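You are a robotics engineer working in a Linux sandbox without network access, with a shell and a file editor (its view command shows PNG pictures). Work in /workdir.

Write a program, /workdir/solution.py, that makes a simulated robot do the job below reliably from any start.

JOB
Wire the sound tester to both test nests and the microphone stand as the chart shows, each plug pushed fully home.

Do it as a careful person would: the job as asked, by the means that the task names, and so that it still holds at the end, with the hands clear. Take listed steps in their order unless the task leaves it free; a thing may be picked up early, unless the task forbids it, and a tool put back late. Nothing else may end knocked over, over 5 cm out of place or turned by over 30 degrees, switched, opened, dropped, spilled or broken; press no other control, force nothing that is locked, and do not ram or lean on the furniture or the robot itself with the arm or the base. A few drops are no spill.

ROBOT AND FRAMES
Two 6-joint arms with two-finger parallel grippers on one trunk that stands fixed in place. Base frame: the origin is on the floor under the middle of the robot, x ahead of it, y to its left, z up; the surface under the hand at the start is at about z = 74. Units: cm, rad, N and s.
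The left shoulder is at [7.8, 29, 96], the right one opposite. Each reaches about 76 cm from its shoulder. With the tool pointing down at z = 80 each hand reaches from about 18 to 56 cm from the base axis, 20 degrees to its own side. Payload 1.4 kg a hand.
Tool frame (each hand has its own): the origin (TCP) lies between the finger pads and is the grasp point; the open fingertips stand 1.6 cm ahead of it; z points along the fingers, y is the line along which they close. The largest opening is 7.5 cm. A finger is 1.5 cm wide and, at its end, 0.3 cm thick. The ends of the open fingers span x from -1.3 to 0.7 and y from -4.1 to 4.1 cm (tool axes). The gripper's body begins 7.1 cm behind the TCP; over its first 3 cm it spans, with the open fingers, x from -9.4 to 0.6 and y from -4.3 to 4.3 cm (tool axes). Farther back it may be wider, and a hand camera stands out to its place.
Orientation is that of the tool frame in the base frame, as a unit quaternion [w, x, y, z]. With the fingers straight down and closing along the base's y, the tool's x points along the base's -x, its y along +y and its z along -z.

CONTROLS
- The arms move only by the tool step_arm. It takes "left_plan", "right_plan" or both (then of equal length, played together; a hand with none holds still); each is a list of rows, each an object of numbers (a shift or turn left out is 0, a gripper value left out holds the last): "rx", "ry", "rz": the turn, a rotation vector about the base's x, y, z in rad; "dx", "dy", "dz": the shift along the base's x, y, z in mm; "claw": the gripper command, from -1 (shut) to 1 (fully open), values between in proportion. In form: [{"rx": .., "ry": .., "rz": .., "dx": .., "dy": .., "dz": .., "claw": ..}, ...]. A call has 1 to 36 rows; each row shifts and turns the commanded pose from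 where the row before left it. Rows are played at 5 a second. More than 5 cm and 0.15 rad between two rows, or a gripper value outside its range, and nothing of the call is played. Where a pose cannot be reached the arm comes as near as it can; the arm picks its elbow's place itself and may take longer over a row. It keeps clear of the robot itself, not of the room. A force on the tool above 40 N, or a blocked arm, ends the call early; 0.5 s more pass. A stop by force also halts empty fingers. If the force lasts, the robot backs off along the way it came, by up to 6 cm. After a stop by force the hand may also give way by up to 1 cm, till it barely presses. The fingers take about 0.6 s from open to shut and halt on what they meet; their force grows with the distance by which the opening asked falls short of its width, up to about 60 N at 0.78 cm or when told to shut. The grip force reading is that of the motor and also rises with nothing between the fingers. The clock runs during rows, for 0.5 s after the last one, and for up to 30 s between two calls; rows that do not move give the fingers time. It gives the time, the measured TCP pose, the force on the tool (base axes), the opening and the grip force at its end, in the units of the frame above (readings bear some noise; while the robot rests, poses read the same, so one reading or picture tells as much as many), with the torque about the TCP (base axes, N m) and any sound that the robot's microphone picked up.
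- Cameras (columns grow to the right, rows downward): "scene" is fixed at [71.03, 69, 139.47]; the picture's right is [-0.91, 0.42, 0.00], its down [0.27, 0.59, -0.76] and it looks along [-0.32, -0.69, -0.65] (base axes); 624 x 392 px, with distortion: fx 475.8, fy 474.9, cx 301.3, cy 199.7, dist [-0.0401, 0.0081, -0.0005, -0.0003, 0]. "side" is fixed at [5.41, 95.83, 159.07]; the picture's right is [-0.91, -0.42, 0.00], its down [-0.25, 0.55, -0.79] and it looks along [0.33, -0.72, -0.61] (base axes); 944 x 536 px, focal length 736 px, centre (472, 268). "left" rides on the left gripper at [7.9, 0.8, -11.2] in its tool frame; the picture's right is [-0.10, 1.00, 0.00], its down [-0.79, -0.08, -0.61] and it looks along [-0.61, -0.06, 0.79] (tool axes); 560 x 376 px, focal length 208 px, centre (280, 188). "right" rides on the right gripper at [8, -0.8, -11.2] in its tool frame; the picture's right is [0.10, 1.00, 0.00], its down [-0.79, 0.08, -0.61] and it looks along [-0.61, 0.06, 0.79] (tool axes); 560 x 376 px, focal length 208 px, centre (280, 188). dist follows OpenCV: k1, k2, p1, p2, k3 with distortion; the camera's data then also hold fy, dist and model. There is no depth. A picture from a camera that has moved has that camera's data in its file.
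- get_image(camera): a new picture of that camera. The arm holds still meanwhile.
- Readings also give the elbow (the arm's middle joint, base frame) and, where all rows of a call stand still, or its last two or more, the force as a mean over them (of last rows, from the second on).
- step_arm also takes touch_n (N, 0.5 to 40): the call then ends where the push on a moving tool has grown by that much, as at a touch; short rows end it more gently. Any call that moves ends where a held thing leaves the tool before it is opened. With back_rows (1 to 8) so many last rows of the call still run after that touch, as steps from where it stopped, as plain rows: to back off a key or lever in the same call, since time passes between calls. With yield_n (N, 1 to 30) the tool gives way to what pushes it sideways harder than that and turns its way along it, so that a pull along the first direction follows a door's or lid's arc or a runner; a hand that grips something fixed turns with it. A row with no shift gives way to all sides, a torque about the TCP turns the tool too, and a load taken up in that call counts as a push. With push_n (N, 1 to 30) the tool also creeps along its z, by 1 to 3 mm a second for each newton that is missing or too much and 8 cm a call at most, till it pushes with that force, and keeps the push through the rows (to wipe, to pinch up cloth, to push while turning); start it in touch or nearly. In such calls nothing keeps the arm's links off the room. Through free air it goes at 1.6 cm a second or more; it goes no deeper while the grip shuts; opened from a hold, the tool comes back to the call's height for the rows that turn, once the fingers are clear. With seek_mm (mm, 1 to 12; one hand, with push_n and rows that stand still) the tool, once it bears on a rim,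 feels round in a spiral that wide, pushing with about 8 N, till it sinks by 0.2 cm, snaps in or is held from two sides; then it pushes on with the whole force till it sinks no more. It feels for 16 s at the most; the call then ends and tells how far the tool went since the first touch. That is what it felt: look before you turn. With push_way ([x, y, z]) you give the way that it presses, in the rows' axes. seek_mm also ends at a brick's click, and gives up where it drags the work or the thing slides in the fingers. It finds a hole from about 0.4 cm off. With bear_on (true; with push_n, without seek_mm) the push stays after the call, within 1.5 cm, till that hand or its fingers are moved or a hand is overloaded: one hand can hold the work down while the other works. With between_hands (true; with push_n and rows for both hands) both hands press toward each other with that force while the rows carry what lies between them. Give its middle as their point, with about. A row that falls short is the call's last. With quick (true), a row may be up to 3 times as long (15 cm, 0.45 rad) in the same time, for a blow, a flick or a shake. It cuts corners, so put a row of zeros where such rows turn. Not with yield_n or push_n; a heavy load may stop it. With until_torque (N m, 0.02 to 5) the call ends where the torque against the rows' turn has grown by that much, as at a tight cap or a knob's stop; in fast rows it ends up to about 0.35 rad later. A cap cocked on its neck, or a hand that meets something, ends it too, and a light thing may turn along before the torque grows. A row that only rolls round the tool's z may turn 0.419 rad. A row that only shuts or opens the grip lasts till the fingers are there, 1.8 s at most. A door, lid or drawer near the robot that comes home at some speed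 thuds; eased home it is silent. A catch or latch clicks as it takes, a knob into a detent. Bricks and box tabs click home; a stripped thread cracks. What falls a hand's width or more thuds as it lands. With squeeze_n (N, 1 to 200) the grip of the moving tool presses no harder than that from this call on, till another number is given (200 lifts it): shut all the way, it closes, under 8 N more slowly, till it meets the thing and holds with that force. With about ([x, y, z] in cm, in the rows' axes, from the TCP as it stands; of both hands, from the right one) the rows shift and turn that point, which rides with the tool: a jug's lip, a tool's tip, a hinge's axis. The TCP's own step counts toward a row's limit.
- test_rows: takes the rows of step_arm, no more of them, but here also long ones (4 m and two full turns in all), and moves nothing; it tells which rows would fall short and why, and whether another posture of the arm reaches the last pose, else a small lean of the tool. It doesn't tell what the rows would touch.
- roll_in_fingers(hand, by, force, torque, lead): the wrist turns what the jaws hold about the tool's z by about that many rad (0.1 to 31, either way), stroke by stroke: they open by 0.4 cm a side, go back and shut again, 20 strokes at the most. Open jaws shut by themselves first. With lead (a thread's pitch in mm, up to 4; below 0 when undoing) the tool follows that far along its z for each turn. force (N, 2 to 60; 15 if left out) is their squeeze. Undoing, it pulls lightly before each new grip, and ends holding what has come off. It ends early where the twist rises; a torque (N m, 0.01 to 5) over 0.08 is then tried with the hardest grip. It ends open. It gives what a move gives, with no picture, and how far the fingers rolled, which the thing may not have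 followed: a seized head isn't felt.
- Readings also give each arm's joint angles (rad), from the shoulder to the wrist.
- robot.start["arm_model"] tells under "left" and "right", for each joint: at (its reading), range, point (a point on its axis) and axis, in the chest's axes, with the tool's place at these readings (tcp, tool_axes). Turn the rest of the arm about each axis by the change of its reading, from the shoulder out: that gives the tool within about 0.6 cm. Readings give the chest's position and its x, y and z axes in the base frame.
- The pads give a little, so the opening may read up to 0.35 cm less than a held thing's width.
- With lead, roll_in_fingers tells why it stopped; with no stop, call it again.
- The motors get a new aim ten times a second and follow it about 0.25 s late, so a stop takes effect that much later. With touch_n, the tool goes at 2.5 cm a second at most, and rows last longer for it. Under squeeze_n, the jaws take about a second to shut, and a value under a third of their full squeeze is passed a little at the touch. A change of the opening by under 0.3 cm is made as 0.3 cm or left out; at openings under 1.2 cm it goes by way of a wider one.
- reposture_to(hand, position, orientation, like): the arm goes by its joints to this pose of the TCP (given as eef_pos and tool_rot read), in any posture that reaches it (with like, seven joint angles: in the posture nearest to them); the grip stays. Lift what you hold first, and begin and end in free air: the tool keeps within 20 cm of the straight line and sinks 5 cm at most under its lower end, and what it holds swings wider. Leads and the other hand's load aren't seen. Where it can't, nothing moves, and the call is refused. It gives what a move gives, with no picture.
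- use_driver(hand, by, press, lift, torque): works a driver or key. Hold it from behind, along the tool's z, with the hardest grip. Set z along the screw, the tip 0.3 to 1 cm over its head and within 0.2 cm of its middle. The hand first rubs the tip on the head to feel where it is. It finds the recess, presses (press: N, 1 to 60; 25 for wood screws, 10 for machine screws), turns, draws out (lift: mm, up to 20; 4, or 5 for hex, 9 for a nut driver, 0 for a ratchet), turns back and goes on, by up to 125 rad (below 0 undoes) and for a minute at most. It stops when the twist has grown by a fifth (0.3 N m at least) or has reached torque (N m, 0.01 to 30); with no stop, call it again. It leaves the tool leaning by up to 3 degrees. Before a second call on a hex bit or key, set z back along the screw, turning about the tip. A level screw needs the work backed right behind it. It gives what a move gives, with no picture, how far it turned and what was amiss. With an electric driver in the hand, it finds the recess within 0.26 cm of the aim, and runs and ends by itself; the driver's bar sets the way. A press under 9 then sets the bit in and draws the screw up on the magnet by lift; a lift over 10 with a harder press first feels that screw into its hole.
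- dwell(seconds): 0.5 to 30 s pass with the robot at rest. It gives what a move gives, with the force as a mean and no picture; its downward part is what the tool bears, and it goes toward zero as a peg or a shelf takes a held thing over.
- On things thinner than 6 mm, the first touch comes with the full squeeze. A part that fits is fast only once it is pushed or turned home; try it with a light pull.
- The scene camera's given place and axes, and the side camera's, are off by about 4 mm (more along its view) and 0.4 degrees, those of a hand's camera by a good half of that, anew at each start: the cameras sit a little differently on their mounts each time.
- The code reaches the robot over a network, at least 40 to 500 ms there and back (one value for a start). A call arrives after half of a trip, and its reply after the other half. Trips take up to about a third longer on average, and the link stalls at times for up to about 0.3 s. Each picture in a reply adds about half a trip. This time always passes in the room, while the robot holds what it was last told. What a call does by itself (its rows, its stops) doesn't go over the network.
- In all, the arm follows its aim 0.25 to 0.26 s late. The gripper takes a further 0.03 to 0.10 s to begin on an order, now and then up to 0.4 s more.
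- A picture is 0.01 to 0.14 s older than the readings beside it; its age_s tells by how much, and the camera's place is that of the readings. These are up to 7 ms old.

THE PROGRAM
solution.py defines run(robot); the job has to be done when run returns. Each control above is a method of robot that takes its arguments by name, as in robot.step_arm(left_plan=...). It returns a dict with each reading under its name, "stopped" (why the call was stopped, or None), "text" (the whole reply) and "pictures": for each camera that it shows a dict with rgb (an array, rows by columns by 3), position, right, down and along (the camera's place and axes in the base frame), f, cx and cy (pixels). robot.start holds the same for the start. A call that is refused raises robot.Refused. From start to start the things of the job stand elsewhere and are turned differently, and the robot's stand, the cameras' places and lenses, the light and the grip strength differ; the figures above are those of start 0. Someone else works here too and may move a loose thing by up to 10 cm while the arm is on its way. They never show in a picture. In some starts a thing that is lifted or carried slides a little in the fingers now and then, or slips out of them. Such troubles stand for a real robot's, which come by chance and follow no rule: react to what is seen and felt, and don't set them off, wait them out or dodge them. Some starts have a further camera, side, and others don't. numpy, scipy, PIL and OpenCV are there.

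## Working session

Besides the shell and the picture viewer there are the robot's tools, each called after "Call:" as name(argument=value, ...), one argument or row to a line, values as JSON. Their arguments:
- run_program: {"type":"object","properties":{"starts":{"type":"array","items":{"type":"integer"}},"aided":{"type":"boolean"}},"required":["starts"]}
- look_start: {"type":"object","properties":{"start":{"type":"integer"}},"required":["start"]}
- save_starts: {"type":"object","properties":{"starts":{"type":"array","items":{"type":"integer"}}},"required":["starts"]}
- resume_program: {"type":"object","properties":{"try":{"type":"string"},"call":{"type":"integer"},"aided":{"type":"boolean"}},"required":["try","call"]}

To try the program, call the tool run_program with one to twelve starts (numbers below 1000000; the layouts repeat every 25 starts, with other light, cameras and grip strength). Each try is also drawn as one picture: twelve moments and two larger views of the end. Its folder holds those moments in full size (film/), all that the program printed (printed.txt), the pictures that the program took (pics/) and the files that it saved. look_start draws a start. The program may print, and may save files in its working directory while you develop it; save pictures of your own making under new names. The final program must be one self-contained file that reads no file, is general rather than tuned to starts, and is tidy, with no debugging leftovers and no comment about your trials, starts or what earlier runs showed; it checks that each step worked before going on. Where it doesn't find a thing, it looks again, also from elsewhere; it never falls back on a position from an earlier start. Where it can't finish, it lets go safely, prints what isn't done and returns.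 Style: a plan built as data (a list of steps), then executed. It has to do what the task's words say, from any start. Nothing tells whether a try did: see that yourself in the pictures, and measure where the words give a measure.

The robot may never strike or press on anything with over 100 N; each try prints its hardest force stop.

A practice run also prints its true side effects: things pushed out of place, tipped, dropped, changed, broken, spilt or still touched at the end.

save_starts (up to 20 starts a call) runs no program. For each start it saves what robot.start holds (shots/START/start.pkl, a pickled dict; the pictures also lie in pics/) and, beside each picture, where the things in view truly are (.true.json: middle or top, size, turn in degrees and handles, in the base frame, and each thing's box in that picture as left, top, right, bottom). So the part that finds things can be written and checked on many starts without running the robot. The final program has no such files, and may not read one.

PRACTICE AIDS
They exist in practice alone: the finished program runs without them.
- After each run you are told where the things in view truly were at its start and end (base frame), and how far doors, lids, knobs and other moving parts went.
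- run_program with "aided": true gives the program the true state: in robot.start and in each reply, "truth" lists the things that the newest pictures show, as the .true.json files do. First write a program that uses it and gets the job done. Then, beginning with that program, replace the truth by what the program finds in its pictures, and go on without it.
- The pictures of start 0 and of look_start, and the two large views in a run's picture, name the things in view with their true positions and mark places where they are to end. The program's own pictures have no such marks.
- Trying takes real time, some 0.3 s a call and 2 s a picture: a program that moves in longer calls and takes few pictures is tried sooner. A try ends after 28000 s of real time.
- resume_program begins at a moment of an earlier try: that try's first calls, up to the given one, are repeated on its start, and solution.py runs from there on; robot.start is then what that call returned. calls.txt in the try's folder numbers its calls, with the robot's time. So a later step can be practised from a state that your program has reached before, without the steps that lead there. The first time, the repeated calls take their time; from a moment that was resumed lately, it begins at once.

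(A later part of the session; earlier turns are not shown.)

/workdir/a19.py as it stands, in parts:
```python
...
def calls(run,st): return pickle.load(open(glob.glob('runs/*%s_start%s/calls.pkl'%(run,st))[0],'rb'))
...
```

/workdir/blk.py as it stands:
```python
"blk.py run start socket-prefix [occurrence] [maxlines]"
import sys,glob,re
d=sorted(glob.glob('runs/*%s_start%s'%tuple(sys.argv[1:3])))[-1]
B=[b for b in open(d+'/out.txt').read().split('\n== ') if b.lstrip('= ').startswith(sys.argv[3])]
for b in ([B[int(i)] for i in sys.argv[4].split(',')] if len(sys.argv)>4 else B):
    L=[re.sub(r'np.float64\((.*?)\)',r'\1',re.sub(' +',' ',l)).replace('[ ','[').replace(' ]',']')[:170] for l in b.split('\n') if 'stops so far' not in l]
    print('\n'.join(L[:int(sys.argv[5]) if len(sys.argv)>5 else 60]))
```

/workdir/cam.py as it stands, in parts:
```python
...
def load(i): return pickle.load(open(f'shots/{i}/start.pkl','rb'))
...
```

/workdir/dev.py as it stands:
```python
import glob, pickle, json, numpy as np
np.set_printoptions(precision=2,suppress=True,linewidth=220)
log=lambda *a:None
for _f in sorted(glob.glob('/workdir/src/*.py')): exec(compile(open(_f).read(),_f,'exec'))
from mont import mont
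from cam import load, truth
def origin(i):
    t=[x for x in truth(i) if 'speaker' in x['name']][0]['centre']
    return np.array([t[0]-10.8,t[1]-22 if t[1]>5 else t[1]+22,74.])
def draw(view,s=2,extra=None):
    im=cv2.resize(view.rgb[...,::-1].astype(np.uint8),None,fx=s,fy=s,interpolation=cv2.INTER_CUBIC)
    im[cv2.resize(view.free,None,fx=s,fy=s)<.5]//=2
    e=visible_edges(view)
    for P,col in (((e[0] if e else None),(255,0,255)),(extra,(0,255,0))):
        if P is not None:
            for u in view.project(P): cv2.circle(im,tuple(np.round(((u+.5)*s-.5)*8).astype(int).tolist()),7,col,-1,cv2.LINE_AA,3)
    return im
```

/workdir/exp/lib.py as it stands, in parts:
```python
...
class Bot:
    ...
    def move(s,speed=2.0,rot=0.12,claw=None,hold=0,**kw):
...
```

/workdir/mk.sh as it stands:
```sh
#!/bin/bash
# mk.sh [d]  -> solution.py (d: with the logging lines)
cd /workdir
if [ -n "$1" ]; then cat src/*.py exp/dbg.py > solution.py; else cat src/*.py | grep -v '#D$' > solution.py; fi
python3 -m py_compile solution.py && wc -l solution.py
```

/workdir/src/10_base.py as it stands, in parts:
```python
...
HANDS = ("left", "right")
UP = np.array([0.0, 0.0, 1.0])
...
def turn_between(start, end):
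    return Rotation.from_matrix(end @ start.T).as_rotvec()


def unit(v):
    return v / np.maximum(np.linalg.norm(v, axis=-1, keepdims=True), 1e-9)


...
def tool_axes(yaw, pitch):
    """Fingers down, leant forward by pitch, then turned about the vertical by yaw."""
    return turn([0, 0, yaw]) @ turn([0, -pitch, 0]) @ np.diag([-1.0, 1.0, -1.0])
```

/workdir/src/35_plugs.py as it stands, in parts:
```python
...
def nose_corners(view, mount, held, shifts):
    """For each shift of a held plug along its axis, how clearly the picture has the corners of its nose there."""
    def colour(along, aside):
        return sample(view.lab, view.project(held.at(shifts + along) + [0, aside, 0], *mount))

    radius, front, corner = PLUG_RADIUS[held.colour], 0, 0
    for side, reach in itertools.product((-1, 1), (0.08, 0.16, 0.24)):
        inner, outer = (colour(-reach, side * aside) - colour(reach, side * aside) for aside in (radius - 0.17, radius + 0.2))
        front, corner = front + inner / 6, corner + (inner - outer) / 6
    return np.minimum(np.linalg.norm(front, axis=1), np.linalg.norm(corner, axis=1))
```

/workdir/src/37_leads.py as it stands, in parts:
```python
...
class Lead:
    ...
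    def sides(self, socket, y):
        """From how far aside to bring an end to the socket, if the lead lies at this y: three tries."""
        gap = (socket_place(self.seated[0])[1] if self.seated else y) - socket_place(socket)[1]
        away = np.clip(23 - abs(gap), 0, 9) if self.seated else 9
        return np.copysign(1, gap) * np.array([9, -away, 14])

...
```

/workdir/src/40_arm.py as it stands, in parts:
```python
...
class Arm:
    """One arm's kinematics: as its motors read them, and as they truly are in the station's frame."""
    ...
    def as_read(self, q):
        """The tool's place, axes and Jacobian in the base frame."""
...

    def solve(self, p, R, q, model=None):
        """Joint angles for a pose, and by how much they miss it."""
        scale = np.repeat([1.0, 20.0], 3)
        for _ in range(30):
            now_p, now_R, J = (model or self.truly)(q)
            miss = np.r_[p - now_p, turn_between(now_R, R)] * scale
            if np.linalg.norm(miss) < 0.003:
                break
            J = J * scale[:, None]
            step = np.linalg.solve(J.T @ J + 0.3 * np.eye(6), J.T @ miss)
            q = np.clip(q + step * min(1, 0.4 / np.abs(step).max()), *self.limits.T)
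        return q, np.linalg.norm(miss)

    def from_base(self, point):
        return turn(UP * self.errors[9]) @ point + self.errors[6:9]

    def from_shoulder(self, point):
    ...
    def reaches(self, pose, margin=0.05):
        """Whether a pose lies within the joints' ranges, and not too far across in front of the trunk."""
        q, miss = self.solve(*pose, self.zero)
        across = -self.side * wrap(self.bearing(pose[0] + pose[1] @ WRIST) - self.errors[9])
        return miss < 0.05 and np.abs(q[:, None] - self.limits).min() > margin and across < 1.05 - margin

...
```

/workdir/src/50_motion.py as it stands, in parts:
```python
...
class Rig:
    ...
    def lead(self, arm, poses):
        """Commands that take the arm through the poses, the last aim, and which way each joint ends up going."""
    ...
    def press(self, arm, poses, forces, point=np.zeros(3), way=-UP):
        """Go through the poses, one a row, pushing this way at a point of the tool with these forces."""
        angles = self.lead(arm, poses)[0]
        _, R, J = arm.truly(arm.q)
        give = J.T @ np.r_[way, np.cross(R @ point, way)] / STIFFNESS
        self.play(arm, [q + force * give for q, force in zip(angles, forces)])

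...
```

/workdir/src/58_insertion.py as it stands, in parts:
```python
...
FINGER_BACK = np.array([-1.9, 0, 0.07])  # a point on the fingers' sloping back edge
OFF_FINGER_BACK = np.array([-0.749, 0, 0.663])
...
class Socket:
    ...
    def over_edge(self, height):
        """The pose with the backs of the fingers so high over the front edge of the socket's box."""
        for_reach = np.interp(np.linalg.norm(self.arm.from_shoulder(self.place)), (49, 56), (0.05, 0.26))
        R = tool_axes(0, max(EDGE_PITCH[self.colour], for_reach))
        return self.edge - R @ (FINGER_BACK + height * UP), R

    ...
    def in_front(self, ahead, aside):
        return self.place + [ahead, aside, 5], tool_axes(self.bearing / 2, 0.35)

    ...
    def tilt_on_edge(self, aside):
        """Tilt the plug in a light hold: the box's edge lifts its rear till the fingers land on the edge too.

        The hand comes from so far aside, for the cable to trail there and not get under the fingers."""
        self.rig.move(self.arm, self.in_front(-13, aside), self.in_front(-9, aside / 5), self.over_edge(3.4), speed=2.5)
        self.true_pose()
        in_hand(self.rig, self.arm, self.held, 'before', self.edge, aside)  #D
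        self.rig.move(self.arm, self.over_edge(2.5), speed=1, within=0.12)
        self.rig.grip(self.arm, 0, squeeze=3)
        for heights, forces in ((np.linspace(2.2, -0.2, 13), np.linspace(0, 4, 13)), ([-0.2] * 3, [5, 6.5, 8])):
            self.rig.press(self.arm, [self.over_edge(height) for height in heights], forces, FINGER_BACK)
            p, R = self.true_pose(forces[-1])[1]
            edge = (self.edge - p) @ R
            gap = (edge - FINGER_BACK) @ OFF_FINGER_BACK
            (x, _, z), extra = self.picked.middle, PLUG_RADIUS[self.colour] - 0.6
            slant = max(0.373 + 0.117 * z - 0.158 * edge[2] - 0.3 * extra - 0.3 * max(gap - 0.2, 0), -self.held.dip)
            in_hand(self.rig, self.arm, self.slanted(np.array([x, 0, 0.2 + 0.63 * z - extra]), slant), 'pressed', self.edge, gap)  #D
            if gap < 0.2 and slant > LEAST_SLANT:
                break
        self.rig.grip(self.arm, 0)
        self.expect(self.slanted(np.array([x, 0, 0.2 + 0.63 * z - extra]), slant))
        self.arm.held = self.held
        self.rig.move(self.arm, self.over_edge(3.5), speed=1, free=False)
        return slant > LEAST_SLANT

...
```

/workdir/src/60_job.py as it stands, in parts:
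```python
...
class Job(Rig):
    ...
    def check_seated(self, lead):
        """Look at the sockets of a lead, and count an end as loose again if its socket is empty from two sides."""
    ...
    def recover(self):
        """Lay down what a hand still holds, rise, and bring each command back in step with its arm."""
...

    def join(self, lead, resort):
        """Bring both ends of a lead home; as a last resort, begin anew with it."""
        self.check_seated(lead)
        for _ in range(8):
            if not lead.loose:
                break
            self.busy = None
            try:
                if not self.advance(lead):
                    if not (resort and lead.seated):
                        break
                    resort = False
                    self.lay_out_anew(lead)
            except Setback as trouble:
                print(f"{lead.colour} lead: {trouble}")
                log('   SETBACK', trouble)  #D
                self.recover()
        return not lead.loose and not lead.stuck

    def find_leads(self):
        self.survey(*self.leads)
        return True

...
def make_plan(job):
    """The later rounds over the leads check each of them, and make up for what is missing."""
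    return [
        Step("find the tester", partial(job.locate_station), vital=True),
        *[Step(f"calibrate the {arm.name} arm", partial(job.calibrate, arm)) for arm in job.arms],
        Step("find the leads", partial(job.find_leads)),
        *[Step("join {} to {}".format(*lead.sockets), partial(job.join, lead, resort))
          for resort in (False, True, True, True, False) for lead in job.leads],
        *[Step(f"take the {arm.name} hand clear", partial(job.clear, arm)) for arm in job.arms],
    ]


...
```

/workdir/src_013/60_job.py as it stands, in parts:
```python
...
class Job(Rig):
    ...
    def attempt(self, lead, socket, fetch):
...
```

```bash
cd /workdir && grep -n "squeeze=3" -B16 -A12 runs/014_start1/solution.py | cut -c1-190 | sed 's/^[0-9]*[-:]//'
```

```text
        self.carry(arm, grip, spot)
        p, R = grip.pose(spot)
        self.press(arm, [(p + height * UP, R) for height in (0.7, 0.3)], [0, 0])
        self.grip(arm, OPEN)
        self.move(arm, (p + 6 * UP, R), speed=2, free=False)

    def tip_up(self, arm, held, socket):
        """Slant a held plug: in a light hold, the front edge of the socket's box lifts its rear till the fingers land."""
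        edge, R = socket_place(socket) - [3.0, 0, 0], tool_axes(0, 0.4)

        def pose(short):
            return edge - R @ (FINGER_BACK + [0, 0, short]), R

        self.move(arm, pose(3.2), speed=2)
        held = in_hand(self, arm, held, 'before', edge)  #D
        self.move(arm, pose(2.2), speed=1, within=0.12)
        self.grip(arm, 0, squeeze=3)
        self.press(arm, [pose(short) for short in np.linspace(2, -0.2, 12)], np.linspace(0, 4, 12), FINGER_BACK, R[:, 2])
        in_hand(self, arm, held, 'pressed', edge, True)  #D
        self.grip(arm, 0)
        self.move(arm, pose(3.5), speed=1, free=False)
        held = in_hand(self, arm, held, 'after', edge)  #D
        return held

    def arms_for(self, socket):
        place = socket_place(socket)
        near, far = self.arms_near(place)
        able = abs(wrap(far.bearing(place) - far.errors[9])) < 0.68 and far.reaches((place + 4 * UP, plugging_axes(far, socket)))
        return [near, far] if able else [near]
```

```bash
cd /workdir && python3 blk.py 016 39 'nest 2 AUDIO' 0,1 8; grep -n "^39[0-3] \|^40[2-3] " runs/016_start39/calls.txt | cut -c1-200; python3 - <<'EOF'
import pickle,numpy as np
np.set_printoptions(precision=2,suppress=True,linewidth=200)
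C=pickle.load(open('/workdir/runs/016_start39/calls.pkl','rb'))
for n,k,kw,r in C:
    if 384<=n<=404 and k!='get_image': print(n,k,list(kw)[0],len(list(kw.values())[0]),'L',r['left_eef_pos'],'R',r['right_eef_pos'],np.array(r['left_joint angles']),r['left_force'],r['right_force'])
EOF
```

```text
nest 2 AUDIO t=745 crowd [0.02]
 inspect [0.8, 0.72] [True, True] #391 w(-12.9,-7.4,20)0.99 err [0.02 -0.01 -0.04] -1 tilt 86 est 87.1
 roll right 0.3 False #391 w(-12.9,-7.4,20)0.99 err [0.02 -0.01 -0.04] -1 tilt 86 est 87.1
STOP 392 stopped in row 10 (left hand): the force on the tool passed its limit at 51 N (the readings are from after the
 TEXT 392 stopped in row 10 (left hand): the force on the tool passed its limit at 51 N (the readings are from after the stop); the commanded pose is now the measured one
 SETBACK stopped in row 10 (left hand): the force on the tool passed its limit at 51 N (the readings are from after the stop); the commanded pose is now the measured one
 survey 1 [0.84] #397 w (-13,-7,21)0.9 | w (-25,11,-28)0.9 (-27,6,-28)0.9
nest 2 AUDIO t=772 crowd [0.02]
 inspect [0.81, 0.69] [True, True] #402 w(-12.9,-7.4,20)0.98 err [0.03 -0.01 -0.05] -1 tilt 86 est 86.6
 relocate right 0.6 False #402 w(-12.9,-7.4,20)0.98 err [0.03 -0.01 -0.05] -1 tilt 86 est 86.6 -> [-18.5 -16. 0.6] [-0.88 -0.48 -0.]
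STOP 403 stopped in row 7 (left hand): the force on the tool passed its limit at 50 N (the readings are from after the 
 TEXT 403 stopped in row 7 (left hand): the force on the tool passed its limit at 50 N (the readings are from after the stop); the commanded pose is now the measured one
 SETBACK stopped in row 7 (left hand): the force on the tool passed its limit at 50 N (the readings are from after the stop); the commanded pose is now the measured one
 survey 1 [0.82] #408 w (-13,-7,21)0.9 | w (-25,11,-28)0.9 (-27,7,-28)0.9
390:390 756.9 s step_arm
391:391 757.2 s get_image
392:392 760.9 s step_arm
393:393 761.9 s reposture_to
402:402 784.5 s get_image
403:403 787.7 s step_arm
384 step_arm left_plan 15 L [22.09, 37.7, 97.93] R [24.39, -38.04, 97.92] [-0.41 -0.15  0.    1.97  1.36  1.59 -0.1 ] [-2.6, -2.1, -1.4] [1.5, 2.2, -1.2]
385 step_arm right_plan 14 L [22.06, 37.7, 97.94] R [33.62, -8.26, 95.0] [-0.41 -0.15  0.    1.97  1.36  1.59 -0.1 ] [-1.2, -1.4, -2.4] [-4.1, -3.2, -1.3]
387 step_arm right_plan 15 L [22.06, 37.7, 97.94] R [24.09, -37.93, 98.03] [-0.41 -0.15  0.    1.97  1.36  1.59 -0.1 ] [-1.3, -1.3, -1.5] [0.2, 0.6, -0.5]
388 step_arm left_plan 15 L [40.41, 13.59, 86.57] R [24.08, -37.94, 98.03] [0.39 0.76 0.   1.26 1.23 1.55 0.38] [-4.2, 2.6, -0.2] [0.6, 0.3, -3.3]
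390 step_arm left_plan 9 L [40.38, -4.91, 86.2] R [24.08, -37.94, 98.03] [0.76 1.17 0.   0.48 1.45 1.66 0.73] [-3.5, 5.5, -0.6] [0.6, 0.7, -1.5]
392 step_arm left_plan 28 L [37.94, -2.26, 76.05] R [24.11, -37.89, 98.0] [0.72 1.3  0.   0.66 1.33 1.56 0.69] [2.9, -1.8, 5.5] [-0.1, -0.4, 0.7]
393 reposture_to hand 4 L [38.16, -2.25, 76.18] R [24.11, -37.89, 98.0] [0.72 1.3  0.   0.65 1.34 1.57 0.69] [1.8, -0.3, -0.7] [0.0, 0.8, -0.6]
394 reposture_to hand 5 L [38.18, -2.23, 76.19] R [24.14, -37.88, 97.99] [0.72 1.3  0.   0.65 1.34 1.57 0.69] [1.1, -0.2, -0.1] [-0.2, -0.3, -0.5]
395 step_arm left_plan 26 L [22.13, 38.08, 98.88] R [24.14, -37.87, 97.99] [-0.4  -0.14  0.    1.93  1.4   1.61 -0.11] [0.8, -0.1, -2.1] [0.1, 0.2, -0.2]
396 step_arm right_plan 14 L [22.12, 38.07, 98.88] R [34.15, -7.84, 95.84] [-0.4  -0.14  0.    1.93  1.4   1.61 -0.11] [-0.4, -0.5, -0.9] [-3.4, -3.1, -1.4]
398 step_arm right_plan 15 L [22.12, 38.07, 98.89] R [24.94, -37.94, 98.47] [-0.4  -0.14  0.    1.93  1.4   1.61 -0.11] [0.2, -0.9, -2.3] [0.9, 0.2, -1.3]
399 step_arm left_plan 15 L [39.76, 13.57, 86.52] R [24.93, -37.95, 98.47] [0.41 0.75 0.   1.28 1.24 1.56 0.38] [-5.3, 2.6, -0.2] [0.6, -0.2, -1.8]
401 step_arm left_plan 9 L [40.41, -5.07, 86.16] R [24.93, -37.95, 98.47] [0.76 1.17 0.   0.47 1.45 1.66 0.73] [1.5, -0.9, 0.1] [0.4, 0.3, -1.7]
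403 step_arm left_plan 28 L [37.16, -1.67, 76.05] R [24.96, -37.91, 98.45] [0.76 1.17 0.   0.91 1.19 1.64 0.73] [0.5, -1.3, 3.5] [-0.3, 0.7, -0.1]
404 reposture_to hand 4 L [37.15, -1.67, 76.08] R [24.96, -37.9, 98.44] [0.76 1.17 0.   0.91 1.19 1.64 0.73] [1.3, -0.2, 3.6] [0.2, -0.8, -0.1]
```

```bash
cd /workdir && python3 - <<'EOF'
import pickle,numpy as np
np.set_printoptions(precision=2,suppress=True,linewidth=200)
C=pickle.load(open('/workdir/runs/016_start39/calls.pkl','rb'))
for n,k,kw,r in C:
    if n in (388,390,392):
        rows=np.array([[x.get(a,0) for a in ('dx','dy','dz','rx','ry','rz')] for x in kw['left_plan']]); rows[:,:3]/=10
        print(n,r['left_eef_pos'],r['left_tool_rot'],r['left_elbow'],r['time']); print(np.cumsum(rows,0)[:12 if n==392 else 99][-(12 if n==392 else 1):])
S=pickle.load(open('shots/0/start.pkl','rb')); print(np.array(S['arm_model']['left']['range']).T, S['arm_model']['left']['at'])
EOF
grep -n "TEXT 3[89]" runs/016_start39/out.txt | cut -c1-250; grep -h TEXT runs/016_start*/out.txt | sed 's/.*TEXT [0-9]* //; s/[0-9.]\+/N/g' | cut -c1-150 | sort | uniq -c | sort -rn | head
```

```text
388 [40.41, 13.59, 86.57] [-0.055, 0.007, 0.998, 0.013] [24.61, 22.27, 115.19] 753.8
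[[ 18.18 -24.89 -11.98  -0.01   0.07  -0.31]]
390 [40.38, -4.91, 86.2] [0.047, 0.016, 0.999, 0.017] [25.01, 11.81, 106.39] 756.9
[[ -0.2  -17.89  -0.57   0.03  -0.21  -0.02]]
392 [37.94, -2.26, 76.05] [-0.063, 0.014, 0.997, 0.046] [26.6, 11.82, 103.08] 760.9
[[  2.28  -1.87   2.    -0.1   -0.09  -0.  ]
 [  0.88  -0.41  -1.92  -0.05  -0.03  -0.  ]
 [ -0.53   1.04  -5.84   0.01   0.03  -0.  ]
 [ -1.94   2.49  -9.75   0.06   0.09  -0.  ]
 [ -3.34   3.94 -13.67   0.11   0.15  -0.  ]
 [ -4.75   5.39 -17.59   0.17   0.21   0.  ]
 [ -6.16   6.85 -21.5    0.22   0.27   0.  ]
 [ -7.56   8.3  -25.42   0.27   0.33   0.  ]
 [ -8.97   9.75 -29.34   0.33   0.39   0.  ]
 [ -8.55  10.21 -29.32   0.32   0.4    0.02]
 [ -8.07  10.76 -29.31   0.32   0.4    0.03]
 [ -7.5   11.43 -29.29   0.31   0.41   0.05]]
[[-2.58 -1.54  0.    0.03 -1.54  0.03 -2.06]
 [ 3.02  2.06  0.    3.05  1.54  3.11  2.06]] [0.4941, 0.18431, 0.0, 1.65178, 1.2994, 1.57673, 0.48381]
193:     TEXT 392 stopped in row 10 (left hand): the force on the tool passed its limit at 51 N (the readings are from after the stop); the commanded pose is now the measured one
    117 heard: snap
      3 stopped in row N (left hand): the force on the tool passed its limit at N N (the readings are from after the stop); the commanded pose is now the meas
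      2 stopped in row N (right hand): the force on the tool passed its limit at N N (the readings are from after the stop); the commanded pose is now the mea
      1 heard: pop
```

```bash
cd /workdir && rm -rf src_016 && cp -r src src_016 && python3 - <<'EOF'
def sub(p,a,b):
    p='/workdir/src/'+p; s=open(p).read(); assert s.count(a)==1,(p,a,s.count(a)); open(p,'w').write(s.replace(a,b))
s=open('/workdir/src/40_arm.py').read()
a=s[s.index('    def solve(self'):s.index('    def from_base')]
sub('40_arm.py',a,'''    def solve(self, p, R, q, model=None):
        """The joint angles that come nearest to a pose, and by how much they miss it."""
        scale, (low, high), best = np.repeat([1.0, 20.0], 3), self.limits.T, (q, np.inf)
        for _ in range(40):
            now_p, now_R, J = (model or self.truly)(q)
            miss, J = np.r_[p - now_p, turn_between(now_R, R)] * scale, J * scale[:, None]
            size = np.linalg.norm(miss)
            gain, best = best[1] - size, (q, size) if size < best[1] else best
            if size < 0.003 or abs(gain) < 0.001 * size:
                break
            J[:, np.where(J.T @ miss < 0, q <= low, q >= high)] = 0
            step = np.linalg.solve(J.T @ J + (0.3 + 20 * size) * np.eye(6), J.T @ miss)
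            q = np.clip(q + step / max(1, np.abs(step).max() / 0.4), low, high)
        return best

''')
sub('35_plugs.py','''    return np.minimum(np.linalg.norm(front, axis=1), np.linalg.norm(corner, axis=1))''','''    return np.minimum(np.linalg.norm(front, axis=1), (corner * unit(front)).sum(1))''')
sub('58_insertion.py','''            self.rig.press(self.arm, [self.over_edge(height) for height in heights], forces, FINGER_BACK)
''','''            poses = [self.over_edge(height) for height in heights]
            self.rig.press(self.arm, poses, forces, FINGER_BACK, poses[0][1] @ unit(UP + 0.2 * OFF_FINGER_BACK))
''')
sub('58_insertion.py','''        self.rig.move(self.arm, self.in_front(-13, aside), self.in_front(-9, aside / 5), self.over_edge(3.4), speed=2.5)
''','''        self.rig.move(self.arm, self.in_front(-14, aside), *[self.in_front(-9, aside / 5)] * bool(aside),
                      self.over_edge(3.4), speed=2.5)
''')
sub('58_insertion.py','''        The hand comes from so far aside, for the cable to trail there and not get under the fingers."""''','''        The hand comes from so far aside, which draws a loop of the cable from under the fingers."""''')
sub('37_leads.py','np.array([9, -away, 14])','np.array([0, 9, -away])')
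s=open('/workdir/src/60_job.py').read()
a=s[s.index('    def join(self'):s.index('    def find_leads')]
sub('60_job.py',a,'''    def attempt(self, action, lead):
        """Do something to a lead, and recover from a setback in it; False if there was no way to begin."""
        self.busy = None
        try:
            return action(lead)
        except Setback as trouble:
            print(f"{lead.colour} lead: {trouble}")
            log('   SETBACK', trouble)  #D
            self.recover()
            return True

    def persist(self, lead, tries):
        for _ in range(tries):
            if not lead.loose or not self.attempt(self.advance, lead):
                break

    def join(self, lead, anew):
        """Bring both ends of a lead home; with anew, lay it out afresh if its second end can't be brought there."""
        self.check_seated(lead)
        self.persist(lead, 3 if lead.seated else 7)
        if anew and lead.loose and lead.seated:
            self.attempt(self.lay_out_anew, lead)
            self.persist(lead, 7)
        return not lead.loose and not lead.stuck

''')
sub('60_job.py','''partial(job.join, lead, resort))
          for resort in (False, True, True, True, False)''','''partial(job.join, lead, anew))
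          for anew in (False, True, True, False)''')
EOF
cat > a33.py <<'EOF'
from dev import *
import time
S=pickle.load(open('shots/0/start.pkl','rb'))
old={}; exec(''.join(open(f).read() for f in sorted(glob.glob('src_016/*.py'))),old)
rng=np.random.default_rng(0)
for name in HANDS:
    a,b=Arm(name,S),old['Arm'](name,S); n=np.zeros((2,2),int); t=[0,0]; worse=0
    for i in range(1500):
        p=np.array([rng.uniform(15,62),rng.uniform(-45,45),rng.uniform(75,110)]); R=tool_axes(rng.uniform(-2,2),rng.uniform(-.4,1.2))
        t0=time.time(); x=a.solve(p,R,a.zero)[1]; t1=time.time(); y=b.solve(p,R,b.zero)[1]; t[0]+=t1-t0; t[1]+=time.time()-t1
        n[int(a.reaches((p,R))),int(b.reaches((p,R)))]+=1; worse+=x>y+.1
    print(name,n.tolist(),np.round(t,1),worse)
a=Arm('left',S); q=np.array([.76,1.17,.48,1.45,1.66,.73]); p,R,_=a.as_read(q)
for dz in (0,.5,1,2,4,8):
    q,m=a.solve(p+dz*UP,R,q); print(dz,q,round(m,2),a.as_read(q)[0]-p)
EOF
python3 a33.py; ./mk.sh d
```

```text
left [[1029, 0], [0, 471]] [3. 5.] 0
right [[1054, 0], [0, 446]] [3.  5.1] 1
0 [0.76 1.17 0.48 1.45 1.66 0.73] 0.0 [0. 0. 0.]
0.5 [0.76 1.19 0.43 1.48 1.66 0.73] 0.0 [-0.   0.   0.5]
1 [0.76 1.21 0.36 1.53 1.66 0.73] 0.0 [-0.  0.  1.]
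2 [0.76 1.19 0.37 1.54 1.66 0.73] 0.22 [-0.09  0.09  1.95]
4 [0.76 1.13 0.41 1.54 1.66 0.73] 0.72 [-0.29  0.28  3.81]
8 [0.76 1.02 0.47 1.54 1.66 0.73] 1.89 [-0.69  0.68  7.4 ]
1652 solution.py
```

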